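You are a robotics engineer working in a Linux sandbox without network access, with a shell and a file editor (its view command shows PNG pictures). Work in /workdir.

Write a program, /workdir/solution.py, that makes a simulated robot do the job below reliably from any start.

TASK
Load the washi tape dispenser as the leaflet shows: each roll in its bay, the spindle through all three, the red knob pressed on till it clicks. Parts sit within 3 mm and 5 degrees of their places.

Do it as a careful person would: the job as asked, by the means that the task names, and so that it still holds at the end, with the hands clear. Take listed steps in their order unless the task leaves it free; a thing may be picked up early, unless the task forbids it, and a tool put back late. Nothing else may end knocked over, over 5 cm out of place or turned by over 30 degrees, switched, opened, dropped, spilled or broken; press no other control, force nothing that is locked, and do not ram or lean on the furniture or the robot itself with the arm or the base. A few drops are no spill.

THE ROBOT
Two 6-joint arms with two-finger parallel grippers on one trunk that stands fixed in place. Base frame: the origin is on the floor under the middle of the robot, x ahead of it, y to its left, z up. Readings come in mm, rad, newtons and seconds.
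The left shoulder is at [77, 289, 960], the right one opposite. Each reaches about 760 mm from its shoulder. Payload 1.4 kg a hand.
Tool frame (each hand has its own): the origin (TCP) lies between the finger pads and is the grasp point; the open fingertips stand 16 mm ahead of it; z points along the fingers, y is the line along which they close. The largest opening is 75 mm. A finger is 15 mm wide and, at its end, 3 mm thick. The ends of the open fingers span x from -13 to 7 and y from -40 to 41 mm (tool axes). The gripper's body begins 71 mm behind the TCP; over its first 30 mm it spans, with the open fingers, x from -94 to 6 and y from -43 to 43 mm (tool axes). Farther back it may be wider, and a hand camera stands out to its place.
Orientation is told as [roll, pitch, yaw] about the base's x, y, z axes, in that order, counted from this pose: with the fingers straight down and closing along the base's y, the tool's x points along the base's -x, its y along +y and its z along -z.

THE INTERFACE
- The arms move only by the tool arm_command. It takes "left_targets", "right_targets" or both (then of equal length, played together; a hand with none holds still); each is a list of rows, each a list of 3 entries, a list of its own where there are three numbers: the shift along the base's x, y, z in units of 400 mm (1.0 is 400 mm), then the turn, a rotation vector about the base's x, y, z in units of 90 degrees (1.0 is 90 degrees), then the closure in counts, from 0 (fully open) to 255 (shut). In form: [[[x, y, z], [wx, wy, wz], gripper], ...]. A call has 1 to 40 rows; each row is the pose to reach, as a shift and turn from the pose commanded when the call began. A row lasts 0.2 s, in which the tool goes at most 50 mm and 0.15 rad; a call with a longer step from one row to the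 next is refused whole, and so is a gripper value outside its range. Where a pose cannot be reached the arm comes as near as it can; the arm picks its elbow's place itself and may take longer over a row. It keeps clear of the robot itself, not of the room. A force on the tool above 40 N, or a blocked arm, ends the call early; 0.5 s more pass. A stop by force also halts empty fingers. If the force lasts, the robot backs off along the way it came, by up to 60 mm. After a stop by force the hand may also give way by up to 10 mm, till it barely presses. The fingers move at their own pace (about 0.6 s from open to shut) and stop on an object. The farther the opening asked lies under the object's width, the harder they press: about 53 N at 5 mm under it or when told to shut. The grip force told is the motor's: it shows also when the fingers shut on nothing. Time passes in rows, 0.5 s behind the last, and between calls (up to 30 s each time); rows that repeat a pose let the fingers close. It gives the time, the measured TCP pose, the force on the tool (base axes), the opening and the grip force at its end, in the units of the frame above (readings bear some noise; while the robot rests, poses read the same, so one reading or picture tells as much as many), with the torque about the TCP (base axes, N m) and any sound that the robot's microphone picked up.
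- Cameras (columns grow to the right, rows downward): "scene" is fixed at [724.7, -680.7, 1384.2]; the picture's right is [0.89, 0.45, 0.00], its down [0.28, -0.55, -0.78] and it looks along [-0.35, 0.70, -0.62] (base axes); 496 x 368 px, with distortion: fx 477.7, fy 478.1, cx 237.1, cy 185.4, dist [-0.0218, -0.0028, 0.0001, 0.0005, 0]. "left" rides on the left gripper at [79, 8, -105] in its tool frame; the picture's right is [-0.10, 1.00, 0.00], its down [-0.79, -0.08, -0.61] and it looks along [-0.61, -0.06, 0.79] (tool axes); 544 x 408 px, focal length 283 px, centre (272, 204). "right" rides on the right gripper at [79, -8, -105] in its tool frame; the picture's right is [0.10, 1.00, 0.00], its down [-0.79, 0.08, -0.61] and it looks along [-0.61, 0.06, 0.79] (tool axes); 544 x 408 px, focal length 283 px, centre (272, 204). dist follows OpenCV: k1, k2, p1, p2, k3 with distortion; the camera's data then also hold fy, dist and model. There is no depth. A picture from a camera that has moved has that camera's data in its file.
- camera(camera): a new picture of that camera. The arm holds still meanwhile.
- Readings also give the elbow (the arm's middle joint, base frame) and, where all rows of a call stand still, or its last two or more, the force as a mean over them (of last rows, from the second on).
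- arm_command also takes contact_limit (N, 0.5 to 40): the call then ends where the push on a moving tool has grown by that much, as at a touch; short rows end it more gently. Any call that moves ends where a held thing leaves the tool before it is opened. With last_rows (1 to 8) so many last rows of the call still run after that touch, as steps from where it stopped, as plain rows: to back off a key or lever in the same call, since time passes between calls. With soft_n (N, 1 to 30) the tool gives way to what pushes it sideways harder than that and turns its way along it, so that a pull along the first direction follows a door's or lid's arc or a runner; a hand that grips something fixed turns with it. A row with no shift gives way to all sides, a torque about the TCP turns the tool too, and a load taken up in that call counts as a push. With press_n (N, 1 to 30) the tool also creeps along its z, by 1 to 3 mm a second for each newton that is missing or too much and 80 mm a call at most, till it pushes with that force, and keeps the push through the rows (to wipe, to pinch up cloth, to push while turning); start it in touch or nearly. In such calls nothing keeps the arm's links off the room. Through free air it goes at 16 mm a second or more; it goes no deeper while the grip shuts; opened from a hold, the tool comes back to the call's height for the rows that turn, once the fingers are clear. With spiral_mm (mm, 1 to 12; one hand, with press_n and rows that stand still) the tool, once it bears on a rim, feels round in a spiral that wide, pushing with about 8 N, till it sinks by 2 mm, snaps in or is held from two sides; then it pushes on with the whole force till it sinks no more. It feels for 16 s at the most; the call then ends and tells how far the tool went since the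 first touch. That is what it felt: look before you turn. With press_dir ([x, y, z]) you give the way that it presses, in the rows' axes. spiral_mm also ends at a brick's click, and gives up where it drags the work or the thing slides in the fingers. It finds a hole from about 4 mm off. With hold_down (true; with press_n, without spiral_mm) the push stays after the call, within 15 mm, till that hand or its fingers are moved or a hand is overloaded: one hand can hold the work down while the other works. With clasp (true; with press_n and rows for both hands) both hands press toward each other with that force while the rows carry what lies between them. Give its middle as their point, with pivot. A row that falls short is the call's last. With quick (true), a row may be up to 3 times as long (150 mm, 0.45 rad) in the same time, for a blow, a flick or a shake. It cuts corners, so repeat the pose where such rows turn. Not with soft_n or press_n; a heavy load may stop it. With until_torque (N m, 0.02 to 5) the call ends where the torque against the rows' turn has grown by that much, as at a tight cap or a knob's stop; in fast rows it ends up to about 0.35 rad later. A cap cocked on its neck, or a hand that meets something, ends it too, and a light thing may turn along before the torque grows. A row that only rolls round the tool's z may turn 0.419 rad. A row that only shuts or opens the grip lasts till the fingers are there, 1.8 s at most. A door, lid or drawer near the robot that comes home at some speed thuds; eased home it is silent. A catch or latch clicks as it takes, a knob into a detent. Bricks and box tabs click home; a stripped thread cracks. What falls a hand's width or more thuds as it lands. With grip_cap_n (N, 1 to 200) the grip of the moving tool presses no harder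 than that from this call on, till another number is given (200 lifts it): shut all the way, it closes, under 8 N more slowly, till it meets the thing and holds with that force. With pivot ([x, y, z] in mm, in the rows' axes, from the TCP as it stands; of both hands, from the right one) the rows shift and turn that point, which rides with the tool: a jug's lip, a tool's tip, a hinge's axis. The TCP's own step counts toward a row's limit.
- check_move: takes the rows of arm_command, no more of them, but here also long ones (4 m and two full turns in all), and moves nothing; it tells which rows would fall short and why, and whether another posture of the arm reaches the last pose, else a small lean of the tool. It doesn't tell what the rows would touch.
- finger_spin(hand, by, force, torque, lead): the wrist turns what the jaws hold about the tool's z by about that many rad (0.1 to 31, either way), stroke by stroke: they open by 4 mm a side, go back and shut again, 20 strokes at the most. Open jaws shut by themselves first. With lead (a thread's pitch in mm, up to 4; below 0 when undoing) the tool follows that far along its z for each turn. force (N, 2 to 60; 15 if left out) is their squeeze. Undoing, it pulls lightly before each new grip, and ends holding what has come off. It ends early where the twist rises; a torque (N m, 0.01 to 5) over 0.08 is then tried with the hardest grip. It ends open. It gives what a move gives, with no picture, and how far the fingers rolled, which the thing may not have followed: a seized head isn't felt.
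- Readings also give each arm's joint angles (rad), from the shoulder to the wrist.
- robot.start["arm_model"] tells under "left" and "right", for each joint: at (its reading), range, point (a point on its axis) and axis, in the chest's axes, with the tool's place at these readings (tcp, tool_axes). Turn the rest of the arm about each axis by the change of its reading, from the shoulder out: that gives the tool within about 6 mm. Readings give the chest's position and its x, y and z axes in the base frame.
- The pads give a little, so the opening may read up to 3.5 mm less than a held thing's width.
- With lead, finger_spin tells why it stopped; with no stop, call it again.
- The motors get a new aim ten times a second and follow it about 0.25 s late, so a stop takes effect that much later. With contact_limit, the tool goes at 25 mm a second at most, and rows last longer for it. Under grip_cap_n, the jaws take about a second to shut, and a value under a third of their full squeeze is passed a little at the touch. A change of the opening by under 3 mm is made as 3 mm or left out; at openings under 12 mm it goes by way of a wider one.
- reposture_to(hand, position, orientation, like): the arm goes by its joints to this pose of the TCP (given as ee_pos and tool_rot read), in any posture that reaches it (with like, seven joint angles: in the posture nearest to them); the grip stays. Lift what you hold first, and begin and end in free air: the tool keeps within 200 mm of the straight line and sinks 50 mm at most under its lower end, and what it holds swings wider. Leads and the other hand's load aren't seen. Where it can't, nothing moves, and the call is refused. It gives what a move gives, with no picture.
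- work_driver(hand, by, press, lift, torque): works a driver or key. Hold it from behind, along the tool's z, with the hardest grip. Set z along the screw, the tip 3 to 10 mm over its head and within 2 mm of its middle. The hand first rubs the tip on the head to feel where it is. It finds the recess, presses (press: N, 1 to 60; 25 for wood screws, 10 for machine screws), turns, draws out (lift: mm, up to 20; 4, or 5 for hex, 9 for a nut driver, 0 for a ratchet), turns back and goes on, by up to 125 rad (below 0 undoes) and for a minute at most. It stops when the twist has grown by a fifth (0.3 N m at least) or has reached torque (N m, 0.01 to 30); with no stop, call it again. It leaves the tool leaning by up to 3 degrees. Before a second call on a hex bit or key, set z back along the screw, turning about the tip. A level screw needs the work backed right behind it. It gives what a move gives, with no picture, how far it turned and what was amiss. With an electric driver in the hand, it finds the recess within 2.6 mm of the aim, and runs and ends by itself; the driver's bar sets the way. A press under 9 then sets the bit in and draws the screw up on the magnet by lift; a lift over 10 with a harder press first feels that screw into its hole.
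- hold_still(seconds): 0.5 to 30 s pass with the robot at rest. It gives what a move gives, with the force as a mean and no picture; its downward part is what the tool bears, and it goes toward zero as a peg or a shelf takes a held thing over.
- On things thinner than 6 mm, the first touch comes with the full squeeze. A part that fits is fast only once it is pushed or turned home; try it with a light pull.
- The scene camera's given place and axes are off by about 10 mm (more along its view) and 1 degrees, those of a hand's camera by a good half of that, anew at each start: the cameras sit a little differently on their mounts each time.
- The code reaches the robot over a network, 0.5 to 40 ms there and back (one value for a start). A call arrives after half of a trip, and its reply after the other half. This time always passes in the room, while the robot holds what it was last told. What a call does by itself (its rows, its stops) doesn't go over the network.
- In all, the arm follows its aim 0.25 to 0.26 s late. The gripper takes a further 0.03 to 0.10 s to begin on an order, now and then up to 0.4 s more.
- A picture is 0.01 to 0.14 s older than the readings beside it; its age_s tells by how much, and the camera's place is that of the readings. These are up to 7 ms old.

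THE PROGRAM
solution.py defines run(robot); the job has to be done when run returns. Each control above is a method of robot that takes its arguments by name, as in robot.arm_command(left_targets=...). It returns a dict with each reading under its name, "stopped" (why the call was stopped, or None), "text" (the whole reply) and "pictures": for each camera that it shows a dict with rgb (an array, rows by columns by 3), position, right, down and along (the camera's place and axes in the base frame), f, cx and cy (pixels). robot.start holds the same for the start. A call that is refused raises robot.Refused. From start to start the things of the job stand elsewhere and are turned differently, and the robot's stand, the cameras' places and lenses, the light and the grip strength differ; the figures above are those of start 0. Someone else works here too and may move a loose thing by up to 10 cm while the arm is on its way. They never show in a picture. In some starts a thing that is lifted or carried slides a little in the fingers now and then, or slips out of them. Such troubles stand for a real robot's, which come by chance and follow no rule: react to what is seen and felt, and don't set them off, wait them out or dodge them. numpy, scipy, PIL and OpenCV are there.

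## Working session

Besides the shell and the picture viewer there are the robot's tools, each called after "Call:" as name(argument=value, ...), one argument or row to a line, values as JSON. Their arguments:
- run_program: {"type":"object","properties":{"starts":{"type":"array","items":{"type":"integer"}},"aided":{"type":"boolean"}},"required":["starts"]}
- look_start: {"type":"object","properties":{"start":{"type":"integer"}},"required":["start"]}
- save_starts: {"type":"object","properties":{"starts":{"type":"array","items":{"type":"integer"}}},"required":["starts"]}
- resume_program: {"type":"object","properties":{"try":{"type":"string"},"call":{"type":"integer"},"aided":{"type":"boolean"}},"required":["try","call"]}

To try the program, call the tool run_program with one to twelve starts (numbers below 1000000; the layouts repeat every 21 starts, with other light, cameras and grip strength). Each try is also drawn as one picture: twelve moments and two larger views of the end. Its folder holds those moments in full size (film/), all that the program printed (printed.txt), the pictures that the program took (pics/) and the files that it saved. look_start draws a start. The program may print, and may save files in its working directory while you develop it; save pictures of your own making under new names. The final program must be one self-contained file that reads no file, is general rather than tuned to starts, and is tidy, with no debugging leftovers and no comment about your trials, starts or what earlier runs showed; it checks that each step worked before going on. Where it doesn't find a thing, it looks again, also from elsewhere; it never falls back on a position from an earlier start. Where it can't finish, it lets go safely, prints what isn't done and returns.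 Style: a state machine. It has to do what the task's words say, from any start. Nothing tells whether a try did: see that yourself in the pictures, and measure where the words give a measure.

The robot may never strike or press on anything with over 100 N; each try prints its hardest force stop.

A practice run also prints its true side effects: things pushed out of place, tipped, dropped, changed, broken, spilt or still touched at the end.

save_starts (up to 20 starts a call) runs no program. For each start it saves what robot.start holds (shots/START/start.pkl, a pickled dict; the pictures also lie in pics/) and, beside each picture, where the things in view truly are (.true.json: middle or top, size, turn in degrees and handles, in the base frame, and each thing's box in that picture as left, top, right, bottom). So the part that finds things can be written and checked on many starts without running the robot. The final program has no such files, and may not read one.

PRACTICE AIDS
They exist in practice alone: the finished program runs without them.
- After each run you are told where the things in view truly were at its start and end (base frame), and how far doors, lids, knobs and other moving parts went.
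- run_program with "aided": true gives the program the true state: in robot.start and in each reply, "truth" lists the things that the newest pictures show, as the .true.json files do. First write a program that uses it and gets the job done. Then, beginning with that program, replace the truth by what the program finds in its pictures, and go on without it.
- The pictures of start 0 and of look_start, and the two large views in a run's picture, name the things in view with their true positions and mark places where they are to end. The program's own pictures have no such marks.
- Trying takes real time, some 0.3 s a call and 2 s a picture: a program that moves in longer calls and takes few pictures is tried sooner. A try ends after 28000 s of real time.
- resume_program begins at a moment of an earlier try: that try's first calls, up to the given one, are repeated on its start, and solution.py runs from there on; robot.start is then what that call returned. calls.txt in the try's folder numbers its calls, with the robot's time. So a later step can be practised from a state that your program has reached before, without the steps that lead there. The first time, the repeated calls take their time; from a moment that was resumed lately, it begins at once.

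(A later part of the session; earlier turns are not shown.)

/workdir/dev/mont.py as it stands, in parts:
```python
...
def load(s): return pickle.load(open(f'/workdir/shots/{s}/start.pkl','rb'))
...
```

View /workdir/v/m0.png

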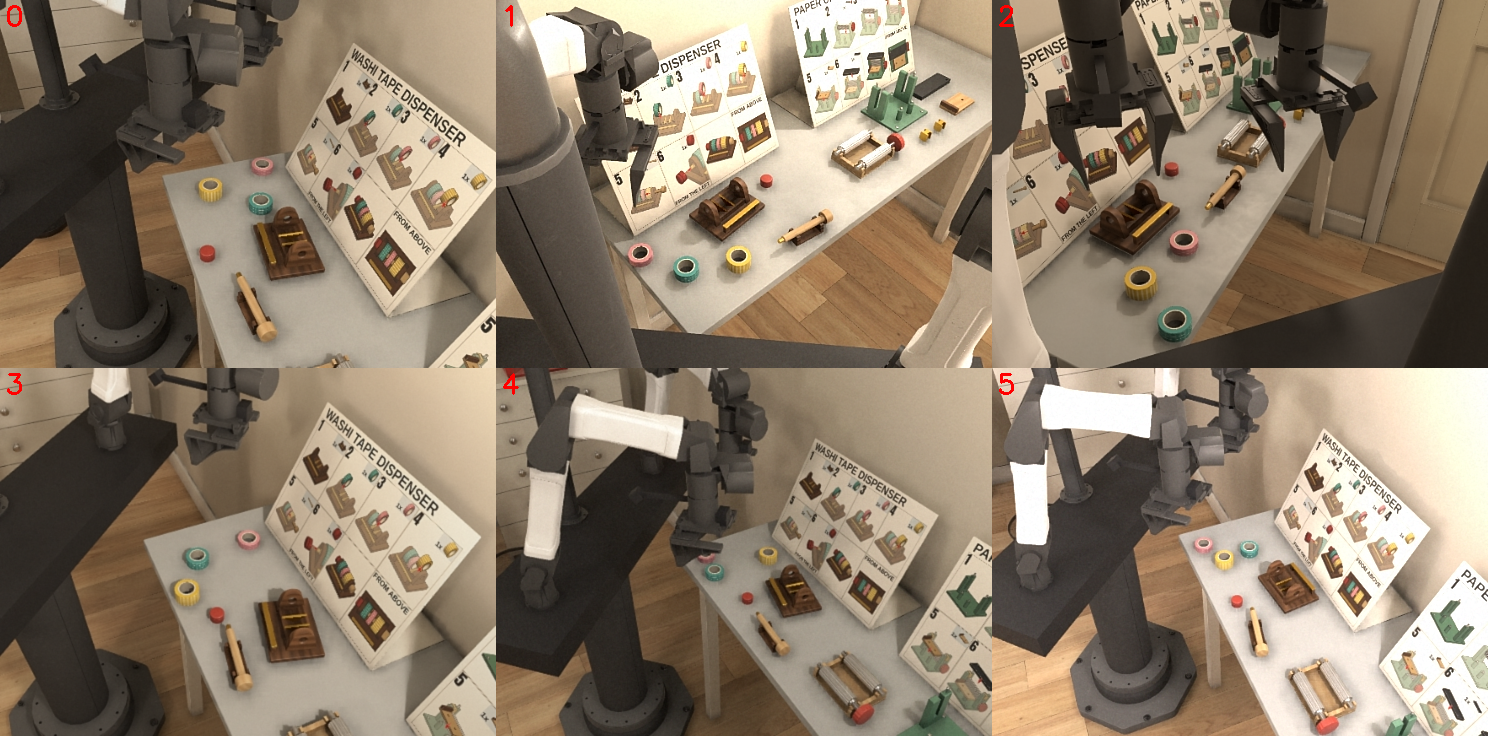

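View /workdir/v/m6.png

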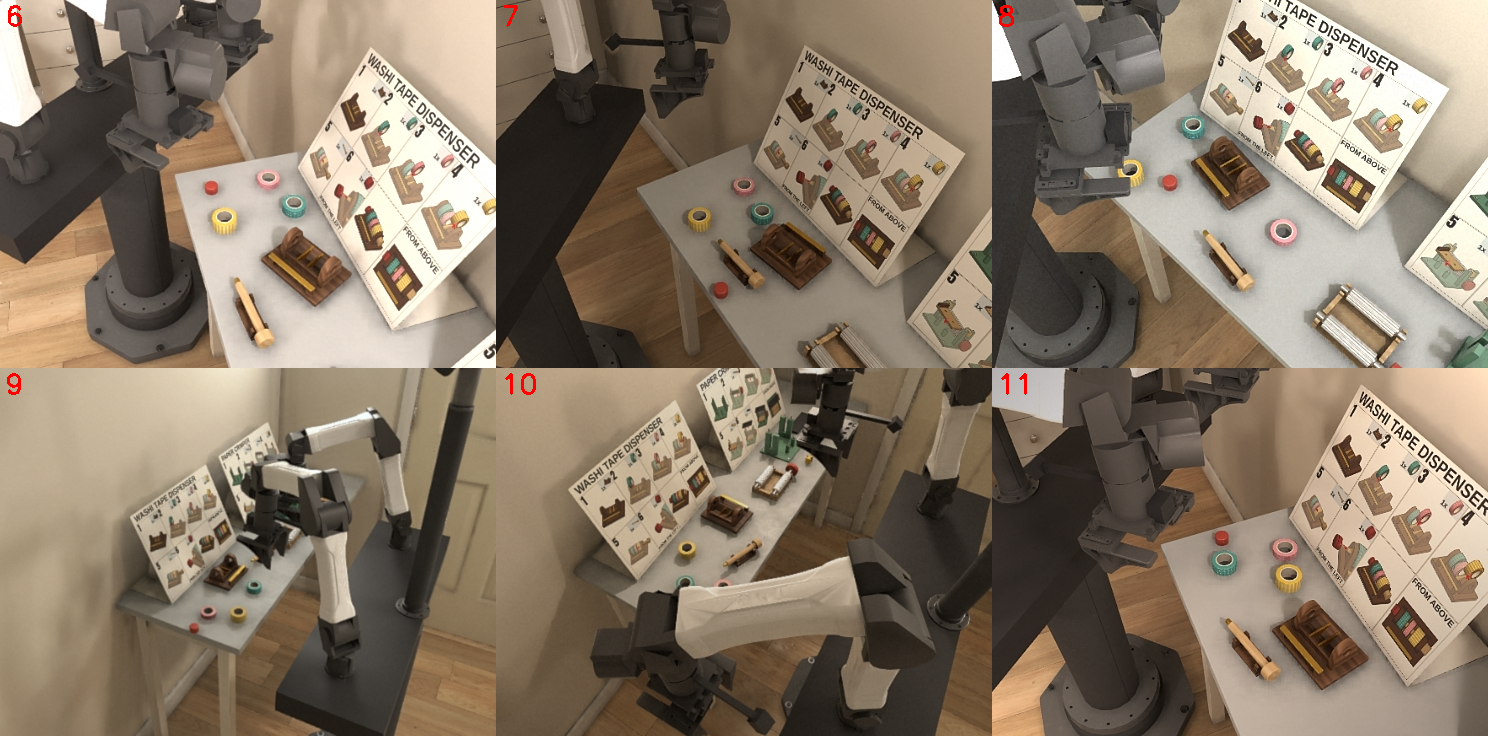

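View /workdir/v/m12.png

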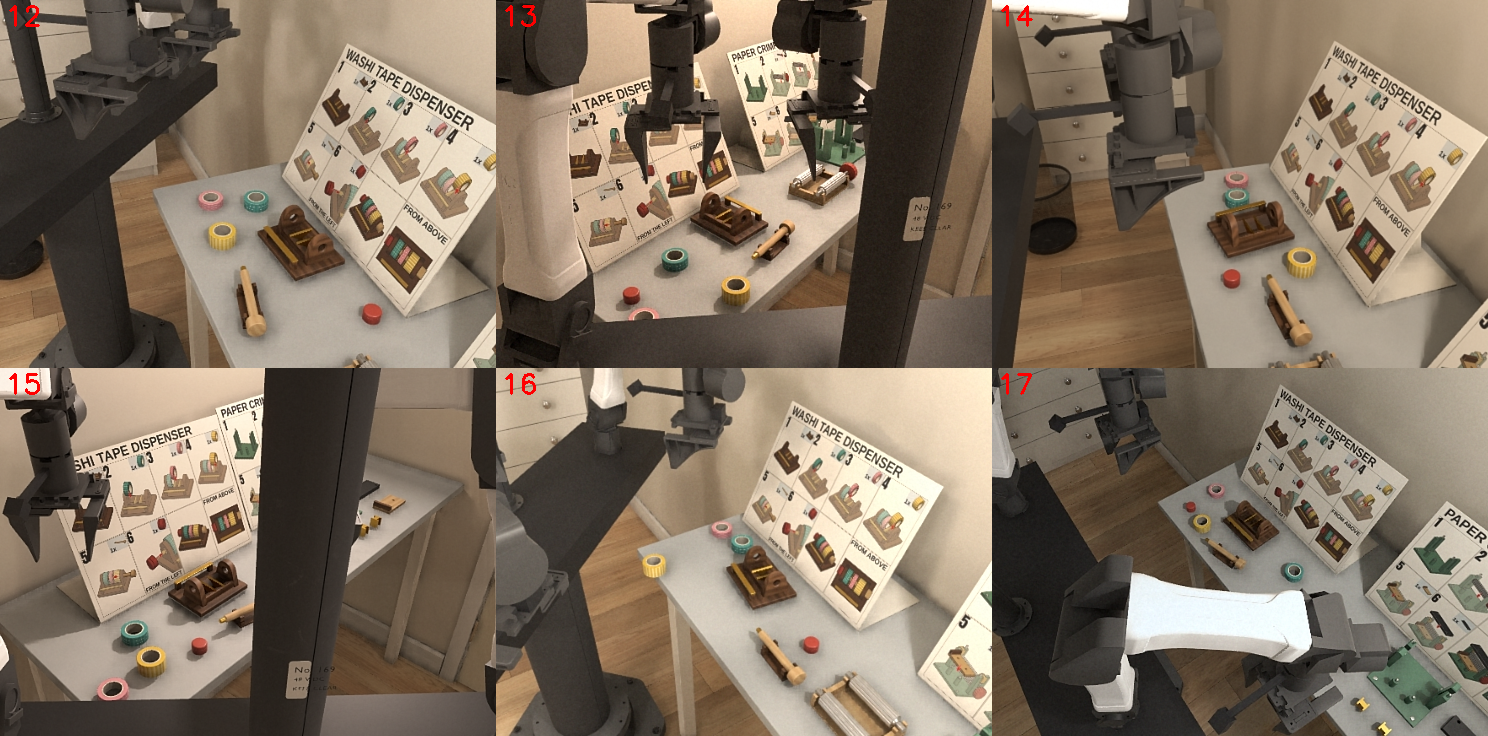

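```bash
cd /workdir; cat > dev/base.py <<'E'
import numpy as np, cv2, pickle, time
from scipy.spatial.transform import Rotation as Rot
R0=np.diag([-1.,1,-1])
def rv(v): return cv2.Rodrigues(np.asarray(v,float))[0]
def lg(R): return Rot.from_matrix(R).as_rotvec()
def Rx(a): return rv([a,0,0])
def Ry(a): return rv([0,a,0])
def Rz(a): return rv([0,0,a])
def T(R=np.eye(3),p=(0,0,0)):
    M=np.eye(4);M[:3,:3]=R;M[:3,3]=p;return M
def inv(M): return T(M[:3,:3].T,-M[:3,:3].T@M[:3,3])
def rpy(r): return Rot.from_euler('xyz',r).as_matrix()@R0
def unit(v): v=np.asarray(v,float);return v/np.linalg.norm(v)
D=np.pi/180
J=[0,1,3,4,5,6]
class Kin:
    def __init__(s,start,side):
        m=start['arm_model'][side]
        C=np.array(start['chest axes']).T;c=np.array(start['chest position'])
        s.q0=np.array(m['at'])[J];s.rng=np.array(m['range'])[J]
        s.pt=np.array(m['point'])[J]@C.T+c;s.ax=np.array([unit(a) for a in np.array(m['axis'])[J]@C.T])
        U,_,V=np.linalg.svd(C@np.array(m['tool_axes']).T)
        s.M=T(U@V,C@np.array(m['tcp'])+c)
    def fk(s,q,jac=False):
        A=np.eye(4);P=[];W=[]
        for i in range(6):
            P.append(A[:3,:3]@s.pt[i]+A[:3,3]);W.append(A[:3,:3]@s.ax[i])
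            R=rv(s.ax[i]*(q[i]-s.q0[i]));A=A@T(R,s.pt[i]-R@s.pt[i])
        A=A@s.M
        if not jac: return A
        P=np.array(P);W=np.array(W)
        return A,np.vstack([np.cross(W,A[:3,3]-P).T,W.T]),P
    def ik(s,G,q=None,m=0.03,n=60):
        q=s.q0.copy() if q is None else np.array(q,float)
        w=np.array([1,1,1,200,200,200.])
        for i in range(n):
            A,Jm,_=s.fk(q,True)
            e=np.r_[G[:3,3]-A[:3,3],lg(G[:3,:3]@A[:3,:3].T)]*w
            if np.abs(e).max()<0.05: return q,True
            Jw=Jm*w[:,None]
            d=np.linalg.solve(Jw.T@Jw+np.eye(6)*20,Jw.T@e)
            d*=min(1,0.4/np.abs(d).max())
            q=np.clip(q+d,s.rng[:,0]+m,s.rng[:,1]-m)
        return q,np.abs(e).max()<1
    def iks(s,G,m=0.03):
        az=np.arctan2(G[1,3]-s.pt[0][1],G[0,3]-s.pt[0][0])*s.ax[0][2]
        for q6 in (0,1.5,-1.5):
            q,ok=s.ik(G,[az,0.8,1.4,0.7,1.57,q6],m)
            if ok: return q,ok
        return q,False
class Bot:
    def __init__(s,robot):
        s.r=robot;s.last=robot.start;s.log=[]
        s.kin={h:Kin(robot.start,h) for h in('left','right')}
        s.cmd={h:s.pose(h) for h in s.kin};s.grip={h:0 for h in s.kin}
    def pose(s,h): return T(rpy(s.last[h+'_tool_rot']),s.last[h+'_ee_pos'])
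    def q(s,h): return np.array(s.last[h+'_joint angles'])[J]
    def row(s,h,G,g):
        C=s.cmd[h]
        return [list(map(float,(G[:3,3]-C[:3,3])/400)),list(map(float,lg(G[:3,:3]@C[:3,:3].T)/(np.pi/2))),int(g)]
    def play(s,paths,**kw):
        n=max(len(p) for p in paths.values())
        for a in range(0,n,40):
            args={};end={}
            for h,p in paths.items():
                p=p+[p[-1]]*(n-len(p));seg=p[a:a+40]
                args[h+'_targets']=[s.row(h,G,s.grip[h]) for G in seg];end[h]=seg[-1]
            s.last=s.r.arm_command(**args,**kw)
            s.cmd.update(end)
            if s.last['stopped']:
                print('STOP',s.last['stopped']);return False
        return True
    def line(s,A,B,step=40,ang=0.13):
        w=lg(B[:3,:3]@A[:3,:3].T);d=B[:3,3]-A[:3,3]
        n=max(1,int(np.ceil(max(np.linalg.norm(d)/step,np.linalg.norm(w)/ang))))
        return [T(rv(w*i/n)@A[:3,:3],A[:3,3]+d*i/n) for i in range(1,n+1)]
    def move(s,h,G,step=40,**kw): return s.play({h:s.line(s.cmd[h],G,step)},**kw)
    def jmove(s,h,G):
        k=s.kin[h];qa,_=k.ik(s.cmd[h],s.q(h));qb,ok=k.iks(G)
        if not ok: print('unreachable',h,G[:3,3]);return False
        n=int(np.abs(qb-qa).max()/0.05)+2;P=[];A=s.cmd[h]
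        fine=[k.fk(qa+(qb-qa)*i/n) for i in range(1,n)]+[G]
        prev=A;cand=None
        for F in fine:
            if cand is not None and len(s.line(prev,F))>1: P+=s.line(prev,cand);prev=cand
            cand=F
        P+=s.line(prev,G)
        return s.play({h:P})
    def setgrip(s,h,g,**kw):
        s.grip[h]=g;return s.play({h:[s.cmd[h]]},**kw)
    def pic(s,c,tag=''):
        r=s.r.camera(camera=c);s.log.append((tag,c,r));
        return r['pictures'][c]
    def save(s): pickle.dump(s.log,open('log.pkl','wb'))
CAM={'left':T(np.array([[-0.10,1,0],[-0.79,-0.08,-0.61],[-0.61,-0.06,0.79]]).T,[79,8,-105]),
     'right':T(np.array([[0.10,1,0],[-0.79,0.08,-0.61],[-0.61,0.06,0.79]]).T,[79,-8,-105])}
for _h in CAM:
    _U,_,_V=np.linalg.svd(CAM[_h][:3,:3]);CAM[_h][:3,:3]=_U@_V
def look_pose(h,target,az,el,dist,up=20*D):
    """tool pose whose camera sees target from direction az/el, `up` above the picture's middle"""
    d=np.array([np.cos(az)*np.cos(el),np.sin(az)*np.cos(el),-np.sin(el)])
    r=np.array([-np.sin(az),np.cos(az),0]);dn=np.cross(d,r)
    Rc=np.array([r,dn,d]).T@Rx(-up)
    return T(Rc,np.array(target)-d*dist)@inv(CAM[h])
E
cat > dev/ex1.py <<'E'
def run(robot):
    b=Bot(robot)
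    import os;print(os.getcwd(),os.listdir('.'),os.path.exists('/workdir/dev'))
    print(robot.start.keys(),robot.start.get('truth'))
    r=robot.camera(camera='scene');print(r.keys());print(r['text'])
    b.move('right',T(rpy([0,0,0]),[300,-380,1000]))
    print(b.last.keys(),b.last['pictures'].keys());print(b.last['text'])
    c=np.array([652,58,880.]);u=np.array([.707,-.707,0]);n=np.array([-.707,-.707,0])
    up=np.array([0.707*0.35,0.707*0.35,0.93])
    for du,dv in [(-120,50),(-120,-70),(0,-70),(0,50),(120,50),(120,-70)]:
        tg=c+u*du+n*30+up*dv
        h='left' if du<=0 else 'right'
        if du==120 and dv==50: b.move('left',T(rpy([0,0,0]),[300,250,1000]))
        G=look_pose(h,tg,40*D,45*D,215,15*D)
        print(h,G[:3,3],b.kin[h].iks(G))
        if b.jmove(h,G): b.pic(h,'leaf');print(b.pose(h)[:3,3]-G[:3,3],lg(b.pose(h)[:3,:3]@G[:3,:3].T)/D)
    b.save()
E
cat dev/base.py dev/ex1.py > solution.py
python3 - <<'E'
import sys;sys.path.insert(0,'/workdir/dev')
from base import *
np.set_printoptions(precision=2,suppress=True)
d=pickle.load(open('/workdir/shots/0/start.pkl','rb'))
K={h:Kin(d,h) for h in CAM}
c=np.array([652,58,880.]);u=np.array([.707,-.707,0]);n=np.array([-.707,-.707,0])
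up=np.array([0.707*0.35,0.707*0.35,0.93])
for du,dv in [(-120,50),(-120,-70),(0,-70),(0,50),(120,50),(120,-70)]:
    tg=c+u*du+n*30+up*dv
    h='left' if du<=0 else 'right'
    G=look_pose(h,tg,40*D,45*D,215,15*D)
    print(h,G[:3,3],G[:3,2],(G[:3,3]-c)@n,K[h].iks(G))
for h in CAM:
    p=d['pictures'][h];C=T(np.array([p['right'],p['down'],p['along']]).T,p['position'])
    print(inv(K[h].M)@C)
E
```

```text
left [ 528.8   109.01 1011.57] [ 0.29  0.24 -0.93] 51.04184601700327 (array([0.42, 0.87, 0.46, 1.4 , 1.92, 1.19]), False)
left [499.1   79.32 899.97] [ 0.29  0.24 -0.93] 93.02916201700327 (array([0.5 , 0.83, 0.95, 1.21, 1.93, 1.28]), True)
left [583.94  -5.52 899.97] [ 0.29  0.24 -0.93] 93.02916201700319 (array([0.56, 1.09, 0.58, 1.3 , 1.94, 1.33]), False)
left [ 613.64   24.17 1011.57] [ 0.29  0.24 -0.93] 51.041846017003216 (array([0.49, 0.97, 0.46, 1.32, 1.93, 1.25]), False)
right [ 698.26  -60.42 1011.57] [ 0.29  0.24 -0.93] 51.01299019679926 (array([ 0.34,  0.95,  0.6 ,  1.13,  1.44, -0.23]), False)
right [668.57 -90.11 899.97] [ 0.29  0.24 -0.93] 93.00030619679923 (array([ 0.31,  1.09,  0.6 ,  1.03,  1.43, -0.25]), False)
[[  -0.1    -0.79   -0.61   78.29]
 [   1.     -0.08   -0.06    7.37]
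 [  -0.     -0.61    0.79 -104.62]
 [   0.      0.      0.      1.  ]]
[[   0.1    -0.79   -0.61   78.65]
 [   1.      0.08    0.06   -6.9 ]
 [  -0.     -0.61    0.79 -104.86]
 [   0.      0.      0.      1.  ]]
```

```bash
cd /workdir; cat > dev/ex1.py <<'E'
def run(robot):
    b=Bot(robot)
    import os;print(os.getcwd(),os.listdir('.'),os.path.exists('/workdir/dev'))
    print(robot.start.keys(),robot.start.get('truth'))
    r=robot.camera(camera='scene');print(r.keys());print(r['text'])
    b.move('right',T(rpy([0,0,0]),[300,-380,1000]))
    print(b.last.keys(),b.last['pictures'].keys());print(b.last['text'])
    c=np.array([652,58,880.]);u=np.array([.707,-.707,0]);n=np.array([-.707,-.707,0])
    up=np.array([0.707*0.35,0.707*0.35,0.93])
    for h,du,dv in [('left',-120,50),('left',-120,-70),('right',0,-70),('right',0,50),('right',120,50),('right',120,-70)]:
        tg=c+u*du+n*30+up*dv
        if du==0 and dv==-70: b.jmove('left',T(rpy([0,0,0]),[300,300,1000]))
        G=look_pose(h,tg,(20 if h=='left' else 40)*D,22*D,235,15*D)
        print(h,G[:3,3],b.kin[h].iks(G))
        if b.jmove(h,G): b.pic(h,'leaf');print(b.pose(h)[:3,3]-G[:3,3],lg(b.pose(h)[:3,:3]@G[:3,:3].T)/D)
    b.save()
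E
cat dev/base.py dev/ex1.py > solution.py
python3 - <<'E'
import sys;sys.path.insert(0,'/workdir/dev')
from base import *
np.set_printoptions(precision=2,suppress=True)
d=pickle.load(open('/workdir/shots/0/start.pkl','rb'))
K={h:Kin(d,h) for h in CAM}
c=np.array([652,58,880.]);u=np.array([.707,-.707,0]);n=np.array([-.707,-.707,0])
up=np.array([0.707*0.35,0.707*0.35,0.93])
for h,du,dv in [('left',-120,50),('left',-120,-70),('right',0,-70),('right',0,50),('right',120,50),('right',120,-70)]:
    tg=c+u*du+n*30+up*dv
    G=look_pose(h,tg,(20 if h=='left' else 40)*D,22*D,235,15*D)
    print(h,G[:3,3],G[:3,2],(G[:3,3]-c)@n,K[h].iks(G))
E
```

```text
left [476.26 103.96 997.19] [ 0.67  0.24 -0.7 ] 91.75896856975974 (array([0.59, 0.34, 1.46, 0.79, 2.18, 0.86]), True)
left [446.56  74.26 885.59] [ 0.67  0.24 -0.7 ] 133.7462845697597 (array([0.69, 0.42, 1.8 , 0.45, 2.23, 0.98]), True)
right [546.42 -36.58 885.59] [ 0.54  0.46 -0.7 ] 141.51617514152738 (array([ 0.45,  0.65,  1.5 ,  0.22,  1.39, -0.08]), True)
right [576.11  -6.89 997.19] [ 0.54  0.46 -0.7 ] 99.5288591415274 (array([ 0.48,  0.81,  0.78,  0.77,  1.41, -0.06]), True)
right [660.95 -91.73 997.19] [ 0.54  0.46 -0.7 ] 99.52885914152739 (array([ 0.27,  0.94,  0.6 ,  0.84,  1.27, -0.2 ]), False)
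right [ 631.26 -121.42  885.59] [ 0.54  0.46 -0.7 ] 141.51617514152736 (array([ 0.23,  0.87,  1.1 ,  0.43,  1.24, -0.24]), True)
```

```bash
cd /workdir; sed -i "s/('right',120,50),/('right',80,30),/" dev/ex1.py; cat dev/base.py dev/ex1.py > solution.py
```

```text
(no output)
```

Call:
run_program(
  starts=[0],
  aided=true,
)

```text
start 0: the program ran to its end; ended at 16 s after 15 calls; force stops 0; side effects: none; picture: runs/003_start0/film.png
truly, at the start (base frame, mm): dispenser stand middle [545.0, -85.0, 772.0], turned -52.0 degrees; teal washi roll middle [451.0, 3.0, 750.0], turned -26.0 degrees; pink washi roll middle [401.0, 122.0, 748.0], turned 96.0 degrees; yellow washi roll middle [342.0, -7.0, 753.0], turned 59.0 degrees; spindle middle [544.0, -234.0, 764.0], turned -43.0 degrees; red end knob middle [421.0, -163.0, 749.0], turned 37.0 degrees; spindle rest middle [549.0, -238.0, 752.0], turned -43.0 degrees; dispenser leaflet middle [652.0, 58.0, 880.0], turned -45.0 degrees; red-wheeled roller middle [700.0, -361.0, 767.0], turned 105.0 degrees
truly, at the end (base frame, mm): dispenser stand middle [545.0, -85.0, 772.0], turned -52.0 degrees; teal washi roll middle [451.0, 3.0, 750.0], turned -26.0 degrees; pink washi roll middle [401.0, 122.0, 748.0], turned 96.0 degrees; yellow washi roll middle [342.0, -7.0, 753.0], turned 59.0 degrees; spindle middle [544.0, -234.0, 764.0], turned -43.0 degrees; red end knob middle [421.0, -163.0, 749.0], turned 37.0 degrees; dispenser leaflet middle [652.0, 58.0, 880.0], turned -45.0 degrees; spindle rest middle [549.0, -238.0, 752.0], turned -43.0 degrees; plain fluted roller middle [738.0, -308.0, 767.0], turned 87.0 degrees; roller rest middle [716.0, -331.0, 754.0], turned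 -45.0 degrees; red-wheeled roller middle [700.0, -361.0, 767.0], turned 105.0 degrees; crimper leaflet middle [1020.0, -309.0, 880.0], turned -45.0 degrees
rist_force', 'left_wrist_torque', 'left_gripper_width', 'left_finger_force', 'left_joint angles', 'left_elbow', 'right_ee_pos', 'right_tool_rot', 'right_wrist_force', 'right_wrist_torque', 'right_gripper_width', 'right_finger_force', 'right_joint angles', 'right_elbow', "right joints allow a turn about the tool's z of", 'chest position', 'chest axes', 'truth', 'pictures']) dict_keys([])
t: 1.6
left_ee_pos: [315.2, 105.8, 966.5]
left_tool_rot: [-0.01, -0.002, -0.005]
left_wrist_force: [-0.4, 0.7, -0.2]
left_wrist_torque: [0.02, 0.0, 0.0]
left_gripper_width: 75.0
left_finger_force: 0.1
left_joint angles: [0.572, 0.319, 0.0, 1.508, 1.307, 1.564, 0.567]
left_elbow: [146.0, 244.0, 1211.0]
right_ee_pos: [299.8, -378.7, 994.4]
right_tool_rot: [-0.002, 0.016, -0.002]
right_wrist_force: [-0.6, 1.1, -1.8]
right_wrist_torque: [0.0, -0.03, 0.0]
right_gripper_width: 75.0
right_finger_force: 0.0
right_joint angles: [-0.267, 0.099, 0.0, 1.667, 1.389, 1.576, -0.265]
right_elbow: [104.0, -311.9, 1223.2]
right joints allow a turn about the tool's z of: [2.443, -1.745]
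chest position: [-0.1, -0.1, 959.9]
chest axes: [[1.0, 0.0, 0.0], [0.0, 1.0, 0.0], [0.0, 0.0, 1.0]]
left [476.25679078 103.95683218 997.18571949] (array([0.58748467, 0.34499933, 1.46462853, 0.79135584, 2.18053249,
       0.86229611]), True)
[-3.75679078  2.64316782 -0.48571949] [ 0.16044205  0.93045343 -0.26179095]
left [446.56279078  74.26283218 885.58571949] (array([0.69233327, 0.42426042, 1.79848259, 0.44598075, 2.23155708,
       0.97633704]), True)
[ 2.13720922 -0.26283218  6.41428051] [-0.48130534 -0.12376046 -0.10844648]
right [546.41533378 -36.57965506 885.58571949] (array([ 0.44982766,  0.64819431,  1.50197057,  0.21588419,  1.3944269 ,
       -0.07668308]), True)
[-1.61533378 -3.82034494  4.21428051] [-0.29914495  0.08869981 -0.01820594]
right [576.10933378  -6.88565506 997.18571949] (array([ 0.47701198,  0.80815847,  0.78072996,  0.77388067,  1.41349017,
       -0.05702702]), True)
[ 0.49066622 -2.31434494  5.41428051] [ 0.44402573 -0.86593425  0.33145626]
right [627.72033378 -68.39465506 978.58571949] (array([ 0.32932556,  0.99260465,  0.51143249,  0.88127946,  1.3108542 ,
       -0.16562331]), True)
[-0.52033378 -0.20534494  4.61428051] [ 0.08749012 -0.68227139 -0.38775363]
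right [ 631.25533378 -121.41965506  885.58571949] (array([ 0.23068382,  0.87433107,  1.09895696,  0.43394184,  1.24393563,
       -0.2413396 ]), True)
[-1.95533378  1.51965506 -7.78571949] [-0.33816868  1.00837318 -0.26236905]
```

```bash
cd /workdir; ls -R runs/003_start0 | head -50; head -c 2500 runs/003_start0/printed.txt; cat runs/003_start0/calls.txt | cut -c1-200; python3 - <<'E'
import pickle,numpy as np
from PIL import Image
L=pickle.load(open('/workdir/runs/003_start0/log.pkl','rb'))
ims=[r['pictures'][c]['rgb'][::-1,::-1] for t,c,r in L]
Image.fromarray(np.vstack([np.hstack(ims[:3]),np.hstack(ims[3:])])).save('/workdir/v/a.png')
E
```

```text
runs/003_start0:
calls.txt
film
film.png
log.pkl
pics
printed.txt
solution.py

runs/003_start0/film:
00_0s.png
01_0s.png
02_0s.png
03_0s.png
04_0s.png
05_6s.png
06_6s.png
07_12s.png
08_12s.png
09_12s.png
10_16s.png
11_16s.png

runs/003_start0/pics:
000_left.json
000_left.png
000_right.json
000_right.png
000_scene.json
000_scene.png
001_scene.json
001_scene.png
004_left.json
004_left.png
007_left.json
007_left.png
011_right.json
011_right.png
013_right.json
013_right.png
015_right.json
015_right.png
017_right.json
017_right.png
/workdir/runs/003_start0 ['.link', 'solution.py', 'printed.txt', 'pics'] True
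dict_keys(['stopped', 'text', 't', 'left_ee_pos', 'left_tool_rot', 'left_wrist_force', 'left_wrist_torque', 'left_gripper_width', 'left_finger_force', 'left_joint angles', 'left_elbow', 'right_ee_pos', 'right_tool_rot', 'right_wrist_force', 'right_wrist_torque', 'right_gripper_width', 'right_finger_force', 'right_joint angles', 'right_elbow', 'chest position', 'chest axes', 'truth', 'pictures', 'arm_model']) [{'name': 'dispenser stand', 'centre': [545.0, -85.0, 772.0], 'size': [132.0, 98.0, 64.0], 'yaw': -52.0, 'tilt': 0, 'foot_top_z': [740.0, 804.0]}, {'name': 'teal washi roll', 'centre': [451.0, 3.0, 750.0], 'size': [48.0, 48.0, 21.0], 'yaw': -26.0, 'tilt': 0, 'foot_top_z': [740.0, 761.0]}, {'name': 'pink washi roll', 'centre': [401.0, 122.0, 748.0], 'size': [48.0, 48.0, 16.0], 'yaw': 96.0, 'tilt': 0, 'foot_top_z': [740.0, 756.0]}, {'name': 'yellow washi roll', 'centre': [342.0, -7.0, 753.0], 'size': [48.0, 48.0, 26.0], 'yaw': 59.0, 'tilt': 0, 'foot_top_z': [740.0, 766.0]}, {'name': 'spindle', 'centre': [544.0, -234.0, 764.0], 'size': [28.0, 28.0, 130.0], 'yaw': -43.0, 'tilt': 90, 'foot_top_z': [750.0, 778.0]}, {'name': 'red end knob', 'centre': [421.0, -163.0, 749.0], 'size': [28.0, 28.0, 18.0], 'yaw': 37.0, 'tilt': 0, 'foot_top_z': [740.0, 758.0]}, {'name': 'spindle rest', 'centre': [549.0, -238.0, 752.0], 'size': [70.0, 32.0, 24.0], 'yaw': -43.0, 'tilt': 0, 'foot_top_z': [740.0, 764.0]}, {'name': 'dispenser leaflet', 'centre': [652.0, 58.0, 880.0], 'size': [420.0, 165.0, 279.0], 'yaw': -45.0, 'tilt': 0, 'foot_top_z': [740.0, 1019.0]}, {'name': 'red-wheeled roller', 'centre': [700.0, -361.0, 767.0], 'size': [44.0, 44.0, 147.0], 'yaw': 105.0, 'tilt': 90, 'foot_top_z': [745.0, 789.0]}]
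dict_keys(['stopped', 'text', 'taken', 'truth', 'pictures'])
taken
dict_keys(['stopped', 'text', 't', 'left_ee_pos', 'left_tool_rot', 'left_wrist_force', 'left_wrist_torque', 'left_gripper_width', 'left_finger_force', 'left_joint angles', 'left_elbow', 'right_ee_pos', 'right_tool_rot', 'right_wrist_force', 'right_wrist_torque', 'right_gripper_width', 'right_finger_force', 'right_joint angles', 'right_elbow', "right joints allow a turn about the tool's z of", 'chest position', 'chest axes', 'truth', 'pictures']) dict_keys([])
t: 1.6
left_ee_pos: [315.2, 105.8, 966.5]
left_tool_rot: [-0.01, -0.002, -0.005]
left_wrist_force: [-0.4, 0.7, -0.2]
left_wrist_torque: [0.02, 0.0, 0.0]
left_gripper_width: 71 0.1 s camera
2 1.6 s arm_command
3 4.5 s arm_command
4 4.6 s camera
5 5.9 s arm_command
6 5.9 s camera
7 8.7 s arm_command
8 11.8 s arm_command
9 11.8 s camera
10 13.2 s arm_command
11 13.2 s camera
12 14.4 s arm_command
13 14.4 s camera
14 15.8 s arm_command
15 15.8 s camera
```

View /workdir/v/a.png

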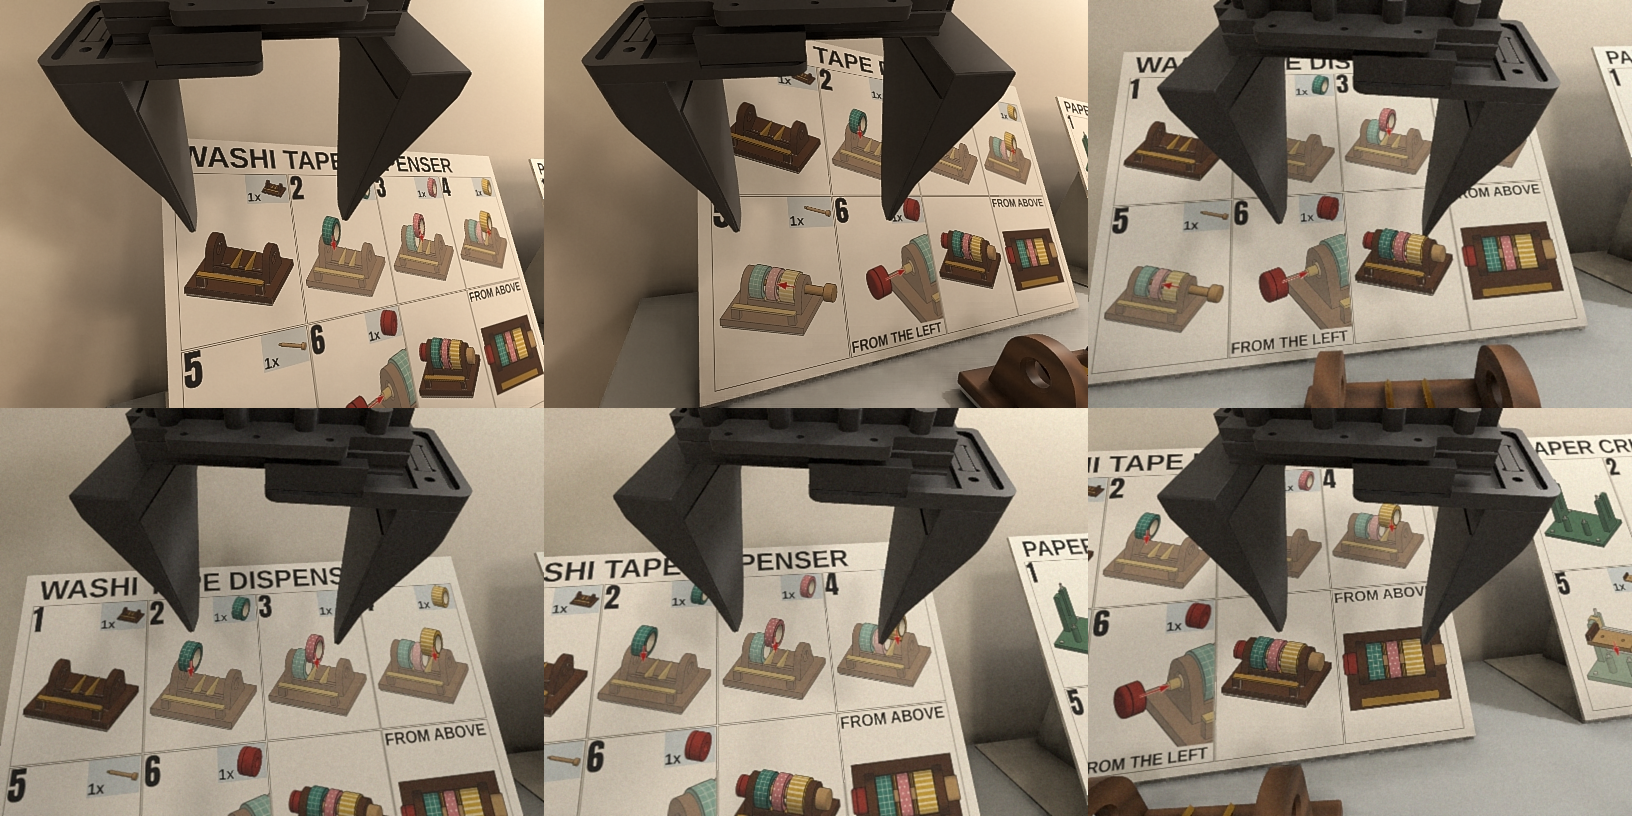

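```bash
cd /workdir; python3 - <<'E'
import pickle,numpy as np,cv2
from PIL import Image
L=pickle.load(open('/workdir/runs/003_start0/log.pkl','rb'))
ims=[r['pictures'][c]['rgb'][::-1,::-1] for t,c,r in L]
a=cv2.resize(ims[5][180:330,10:390],None,fx=4,fy=4,interpolation=cv2.INTER_CUBIC)
b=cv2.resize(ims[3][170:340,10:390],None,fx=4,fy=4,interpolation=cv2.INTER_CUBIC)
Image.fromarray(np.vstack([a,b])).save('/workdir/v/a.png')
E
cat > dev/ex2.py <<'E'
def run(robot):
    b=Bot(robot)
    tr={t['name']:t for t in robot.start['truth']}
    b.move('right',T(rpy([0,0,0]),[300,-380,1000]))
    def go(h,tg,az,el,dist,up,tag):
        G=look_pose(h,tg,az*D,el*D,dist,up*D)
        if b.jmove(h,G): b.pic(h,tag)
    st=np.array(tr['dispenser stand']['centre'])
    go('left',st,-40,50,200,5,'stand')
    go('left',st,-40,80,200,15,'stand')
    go('left',st,-52,30,190,5,'stand')
    go('left',tr['teal washi roll']['centre'],-30,60,165,5,'teal')
    go('left',tr['pink washi roll']['centre'],-30,60,165,5,'pink')
    go('left',tr['yellow washi roll']['centre'],-30,60,165,5,'yellow')
    b.move('left',T(np.eye(3),[0,0,100])@b.cmd['left'])
    b.jmove('left',T(rpy([0,0,0]),[300,300,1000]))
    go('right',st,38,85,200,15,'stand')
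    go('right',st,38,55,190,5,'stand')
    go('right',st,38,25,200,5,'stand')
    go('right',st,80,40,200,5,'stand')
    go('right',tr['red end knob']['centre'],30,55,165,0,'knob')
    go('right',tr['spindle']['centre'],30,55,180,5,'spindle')
    go('right',tr['spindle']['centre'],-10,35,180,5,'spindle')
    go('right',tr['spindle']['centre'],47,85,190,15,'spindle')
    b.save()
E
cat dev/base.py dev/ex2.py > solution.py
python3 - <<'E'
import sys;sys.path.insert(0,'/workdir/dev')
from base import *
np.set_printoptions(precision=2,suppress=True)
d=pickle.load(open('/workdir/shots/0/start.pkl','rb'))
K={h:Kin(d,h) for h in CAM}
st=[545,-85,772]
for h,tg,az,el,dist,up in [('left',st,-40,50,200,5),('left',st,-40,80,200,15),('left',st,-52,30,190,5),('left',[451,3,750],-30,60,165,5),('right',st,38,85,200,15),('right',st,38,55,190,5),('right',st,38,25,200,5),('right',st,80,40,200,5),('right',[421,-163,749],30,55,165,0),('right',[544,-234,764],30,55,180,5),('right',[544,-234,764],-10,35,180,5),('right',[544,-234,764],47,85,190,15)]:
    G=look_pose(h,tg,az*D,el*D,dist,up*D)
    print(h,G[:3,3],G[:3,2],K[h].iks(G))
E
```

```text
left [517.01 -61.73 831.2 ] [ 0.1  -0.08 -0.99] (array([0.66, 1.46, 0.06, 1.47, 1.57, 0.07]), False)
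left [559.99 -97.8  849.1 ] [-0.17  0.14 -0.98] (array([0.67, 1.21, 0.6 , 1.3 , 1.59, 0.04]), False)
left [516.67 -49.01 810.18] [ 0.28 -0.36 -0.89] (array([ 0.63,  1.11,  0.83,  0.74,  1.44, -0.15]), True)
left [443.93   6.89 784.31] [-0.04  0.02 -1.  ] (array([0.63, 1.41, 0.32, 1.45, 1.57, 0.21]), False)
right [565.67 -68.64 847.09] [-0.24 -0.19 -0.95] (array([ 0.46,  1.21,  0.6 ,  1.31,  1.64, -0.11]), False)
right [ 524.9  -100.49  825.95] [ 0.03  0.03 -1.  ] (array([ 0.42,  1.44,  0.08,  1.51,  1.56, -0.15]), False)
right [ 499.18 -120.59  810.27] [ 0.42  0.33 -0.84] (array([ 0.34,  0.63,  1.75,  0.22,  1.4 , -0.17]), True)
right [ 536.83 -130.4   823.98] [ 0.05  0.29 -0.95] (array([ 0.32,  1.02,  0.91,  1.07,  1.31, -0.95]), True)
right [ 403.41 -172.96  775.58] [-0.04 -0.02 -1.  ] (array([ 0.36,  0.79,  1.58,  0.82,  1.58, -0.06]), True)
right [ 526.91 -243.67  809.76] [ 0.03  0.02 -1.  ] (array([ 0.14,  1.08,  0.85,  1.17,  1.56, -0.28]), True)
right [ 510.44 -227.91  800.29] [ 0.37 -0.07 -0.93] (array([0.17, 0.69, 1.64, 0.45, 1.7 , 0.42]), True)
right [ 562.45 -213.97  829.13] [-0.21 -0.22 -0.95] (array([ 0.26,  1.49,  0.06,  1.51,  1.73, -0.44]), False)
```

View /workdir/v/a.png

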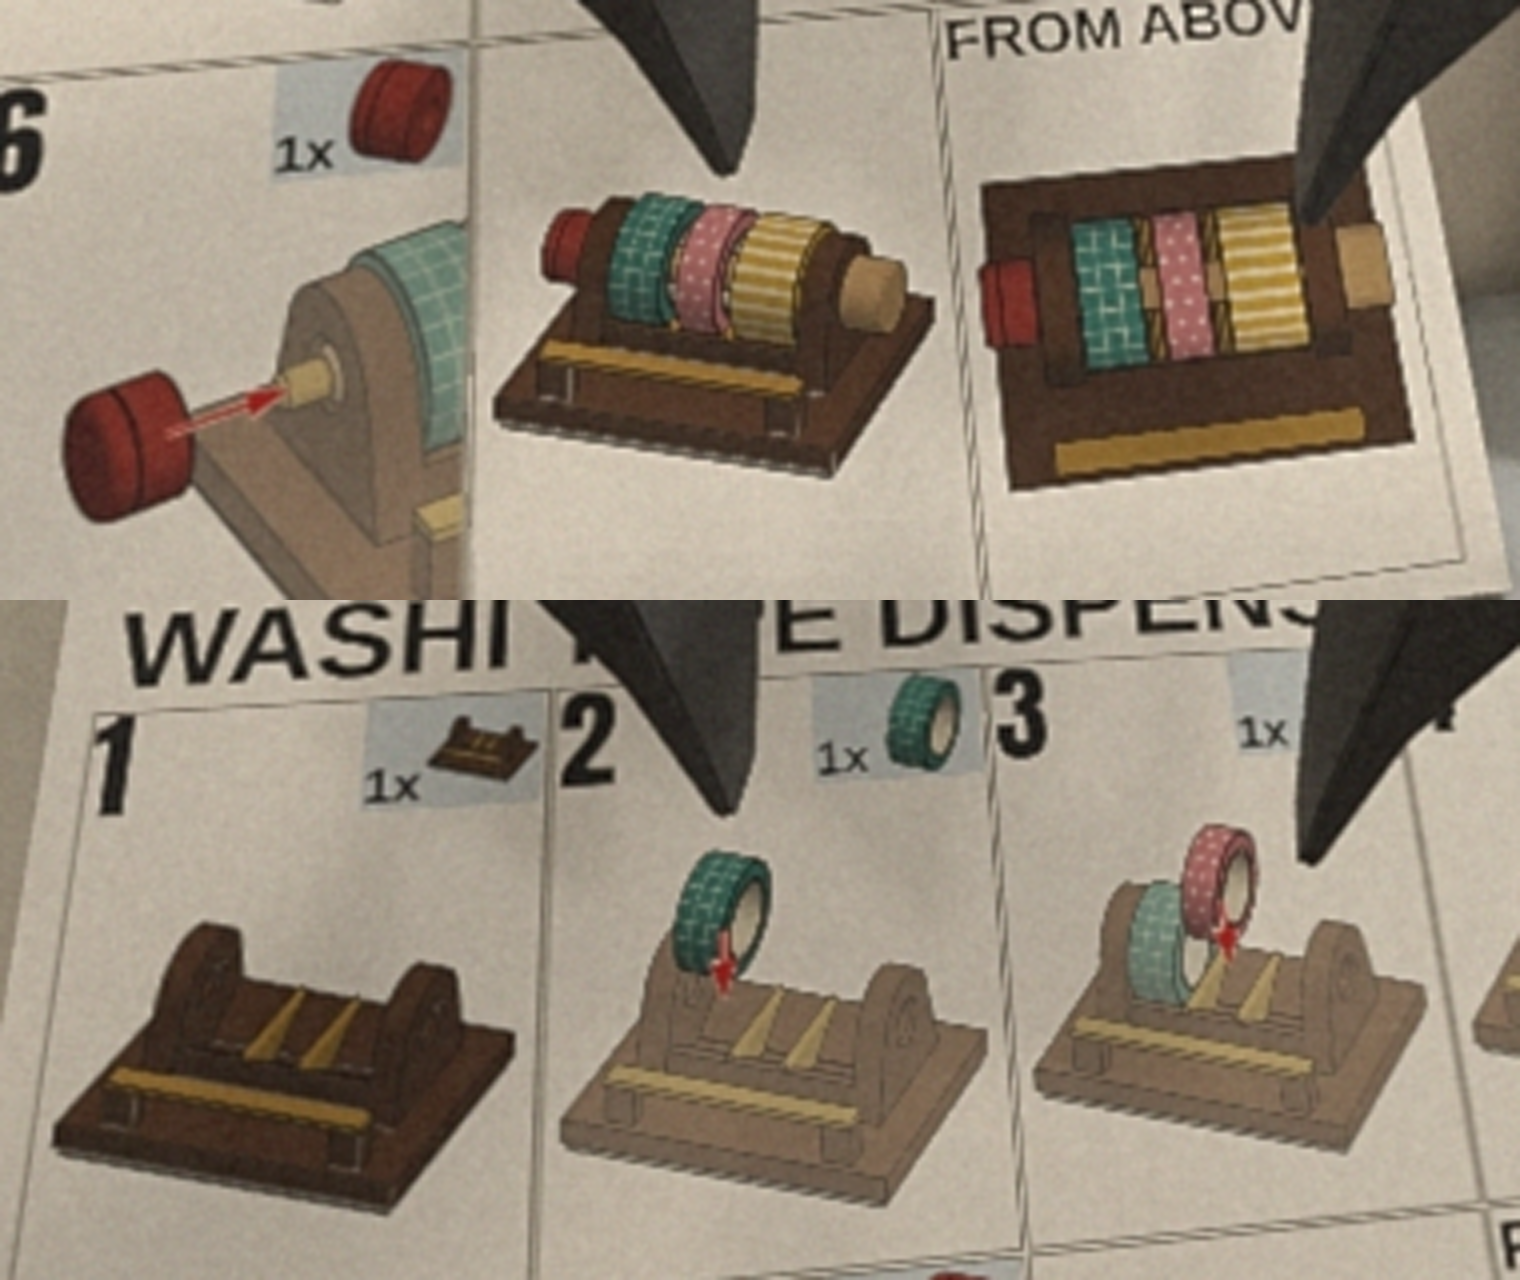

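```bash
cd /workdir; cat > dev/ex2.py <<'E'
def run(robot):
    b=Bot(robot)
    tr={t['name']:t for t in robot.start['truth']}
    b.move('right',T(rpy([0,0,0]),[300,-380,1000]))
    def go(h,tg,az,el,dist,up,tag):
        for k in range(20):
            G=look_pose(h,tg,az*D,el*D,dist,up*D)
            if b.kin[h].iks(G)[1]: break
            el-=2;up+=0.7
        print(tag,el,up,G[:3,3].round())
        if G[2,3]<830 or b.cmd[h][2,3]<830:
            b.move(h,T(np.eye(3),[-10,0,20])@b.cmd[h])
            b.jmove(h,T(np.eye(3),[-10,0,20])@G)
        if b.jmove(h,G): b.pic(h,tag)
    st=np.array(tr['dispenser stand']['centre'])
    go('left',st,-35,50,210,10,'stand')
    go('left',st,-52,30,205,5,'stand')
    go('left',st,-10,30,205,5,'stand')
    go('left',tr['teal washi roll']['centre'],-30,60,170,5,'teal')
    go('left',tr['pink washi roll']['centre'],-30,60,170,5,'pink')
    go('left',tr['yellow washi roll']['centre'],-30,60,170,5,'yellow')
    b.move('left',T(np.eye(3),[0,0,100])@b.cmd['left'])
    b.jmove('left',T(rpy([0,0,0]),[300,300,1000]))
    go('right',st,38,85,200,25,'stand')
    go('right',st,38,45,200,5,'stand')
    go('right',st,38,25,210,5,'stand')
    go('right',st,100,40,200,5,'stand')
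    go('right',st,-20,40,200,5,'stand')
    go('right',tr['red end knob']['centre'],30,55,165,0,'knob')
    go('right',tr['spindle']['centre'],47,55,180,5,'spindle')
    go('right',tr['spindle']['centre'],-20,35,190,5,'spindle')
    go('right',tr['spindle']['centre'],47,25,190,5,'spindle')
    b.save()
E
cat dev/base.py dev/ex2.py > solution.py
cat > dev/show.py <<'E'
import pickle,sys,numpy as np,cv2
from PIL import Image
def grid(ims,n,path='/workdir/v/a.png'):
    ims=list(ims)
    while len(ims)%n: ims.append(np.zeros_like(ims[0]))
    Image.fromarray(np.vstack([np.hstack(ims[i:i+n]) for i in range(0,len(ims),n)])).save(path)
def log(run):
    import glob
    return pickle.load(open(glob.glob(f'/workdir/runs/{run}*/log.pkl')[0],'rb'))
E
```

```text
(no output)
```

Call:
run_program(
  starts=[0],
  aided=true,
)

```text
start 0: the program ran to its end; ended at 60 s after 59 calls; force stops 0; side effects: none; picture: runs/004_start0/film.png
truly, at the start (base frame, mm): dispenser stand middle [545.0, -85.0, 772.0], turned -52.0 degrees; teal washi roll middle [451.0, 3.0, 750.0], turned -26.0 degrees; pink washi roll middle [401.0, 122.0, 748.0], turned 96.0 degrees; yellow washi roll middle [342.0, -7.0, 753.0], turned 59.0 degrees; spindle middle [544.0, -234.0, 764.0], turned -43.0 degrees; red end knob middle [421.0, -163.0, 749.0], turned 37.0 degrees; spindle rest middle [549.0, -238.0, 752.0], turned -43.0 degrees; dispenser leaflet middle [652.0, 58.0, 880.0], turned -45.0 degrees; red-wheeled roller middle [700.0, -361.0, 767.0], turned 105.0 degrees
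truly, at the end (base frame, mm): dispenser stand middle [481.0, -105.0, 772.0], turned -52.0 degrees; teal washi roll middle [451.0, 3.0, 750.0], turned -26.0 degrees; pink washi roll middle [401.0, 122.0, 748.0], turned 96.0 degrees; yellow washi roll middle [342.0, -7.0, 753.0], turned 59.0 degrees; spindle middle [544.0, -234.0, 764.0], turned -43.0 degrees; red end knob middle [421.0, -163.0, 749.0], turned 37.0 degrees; spindle rest middle [549.0, -238.0, 752.0], turned -43.0 degrees; red-wheeled roller middle [700.0, -361.0, 767.0], turned 105.0 degrees; roller rest middle [716.0, -331.0, 754.0], turned -45.0 degrees; plain fluted roller middle [738.0, -308.0, 767.0], turned 87.0 degrees; dispenser leaflet middle [654.0, 59.0, 880.0], turned -45.0 degrees
stand 40 13.499999999999996 [509. -60. 847.]
stand 30 5 [509. -39. 818.]
stand 30 5 [487. -75. 818.]
teal 58 5.7 [442.   8. 789.]
pink 60 5 [392. 127. 787.]
yellow 60 5 [333.  -2. 792.]
stand 63 32.699999999999996 [562. -71. 883.]
stand 45 5 [ 512. -110.  828.]
stand 25 5 [ 492. -126.  814.]
stand 40 5 [ 553. -130.  824.]
stand 40 5 [502. -69. 824.]
knob 55 0 [ 403. -173.  776.]
spindle 55 5 [ 530. -248.  810.]
spindle 35 5 [ 504. -219.  806.]
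spindle 25 5 [ 510. -270.  798.]
```

```bash
cd /workdir/dev; python3 - <<'E'
from show import *
L=log('004')
ims=[r['pictures'][c]['rgb'][::-1,::-1] for t,c,r in L]
for t,c,r in L: print(t,[(x['centre'],x['yaw']) for x in r['truth'] if 'stand' in x['name']])
grid(ims[:9],3);grid(ims[9:],3,'/workdir/v/b.png')
E
```

```text
stand [([495.0, -101.0, 773.0], -51.0)]
stand [([481.0, -105.0, 772.0], -52.0)]
stand [([481.0, -105.0, 772.0], -52.0)]
teal [([481.0, -105.0, 772.0], -52.0)]
pink [([481.0, -105.0, 772.0], -52.0)]
yellow [([481.0, -105.0, 772.0], -52.0)]
stand [([481.0, -105.0, 772.0], -52.0)]
stand [([481.0, -105.0, 772.0], -52.0)]
stand [([481.0, -105.0, 772.0], -52.0)]
stand [([481.0, -105.0, 772.0], -52.0)]
stand [([481.0, -105.0, 772.0], -52.0)]
knob [([481.0, -105.0, 772.0], -52.0)]
spindle [([481.0, -105.0, 772.0], -52.0)]
spindle [([481.0, -105.0, 772.0], -52.0)]
spindle [([481.0, -105.0, 772.0], -52.0)]
```

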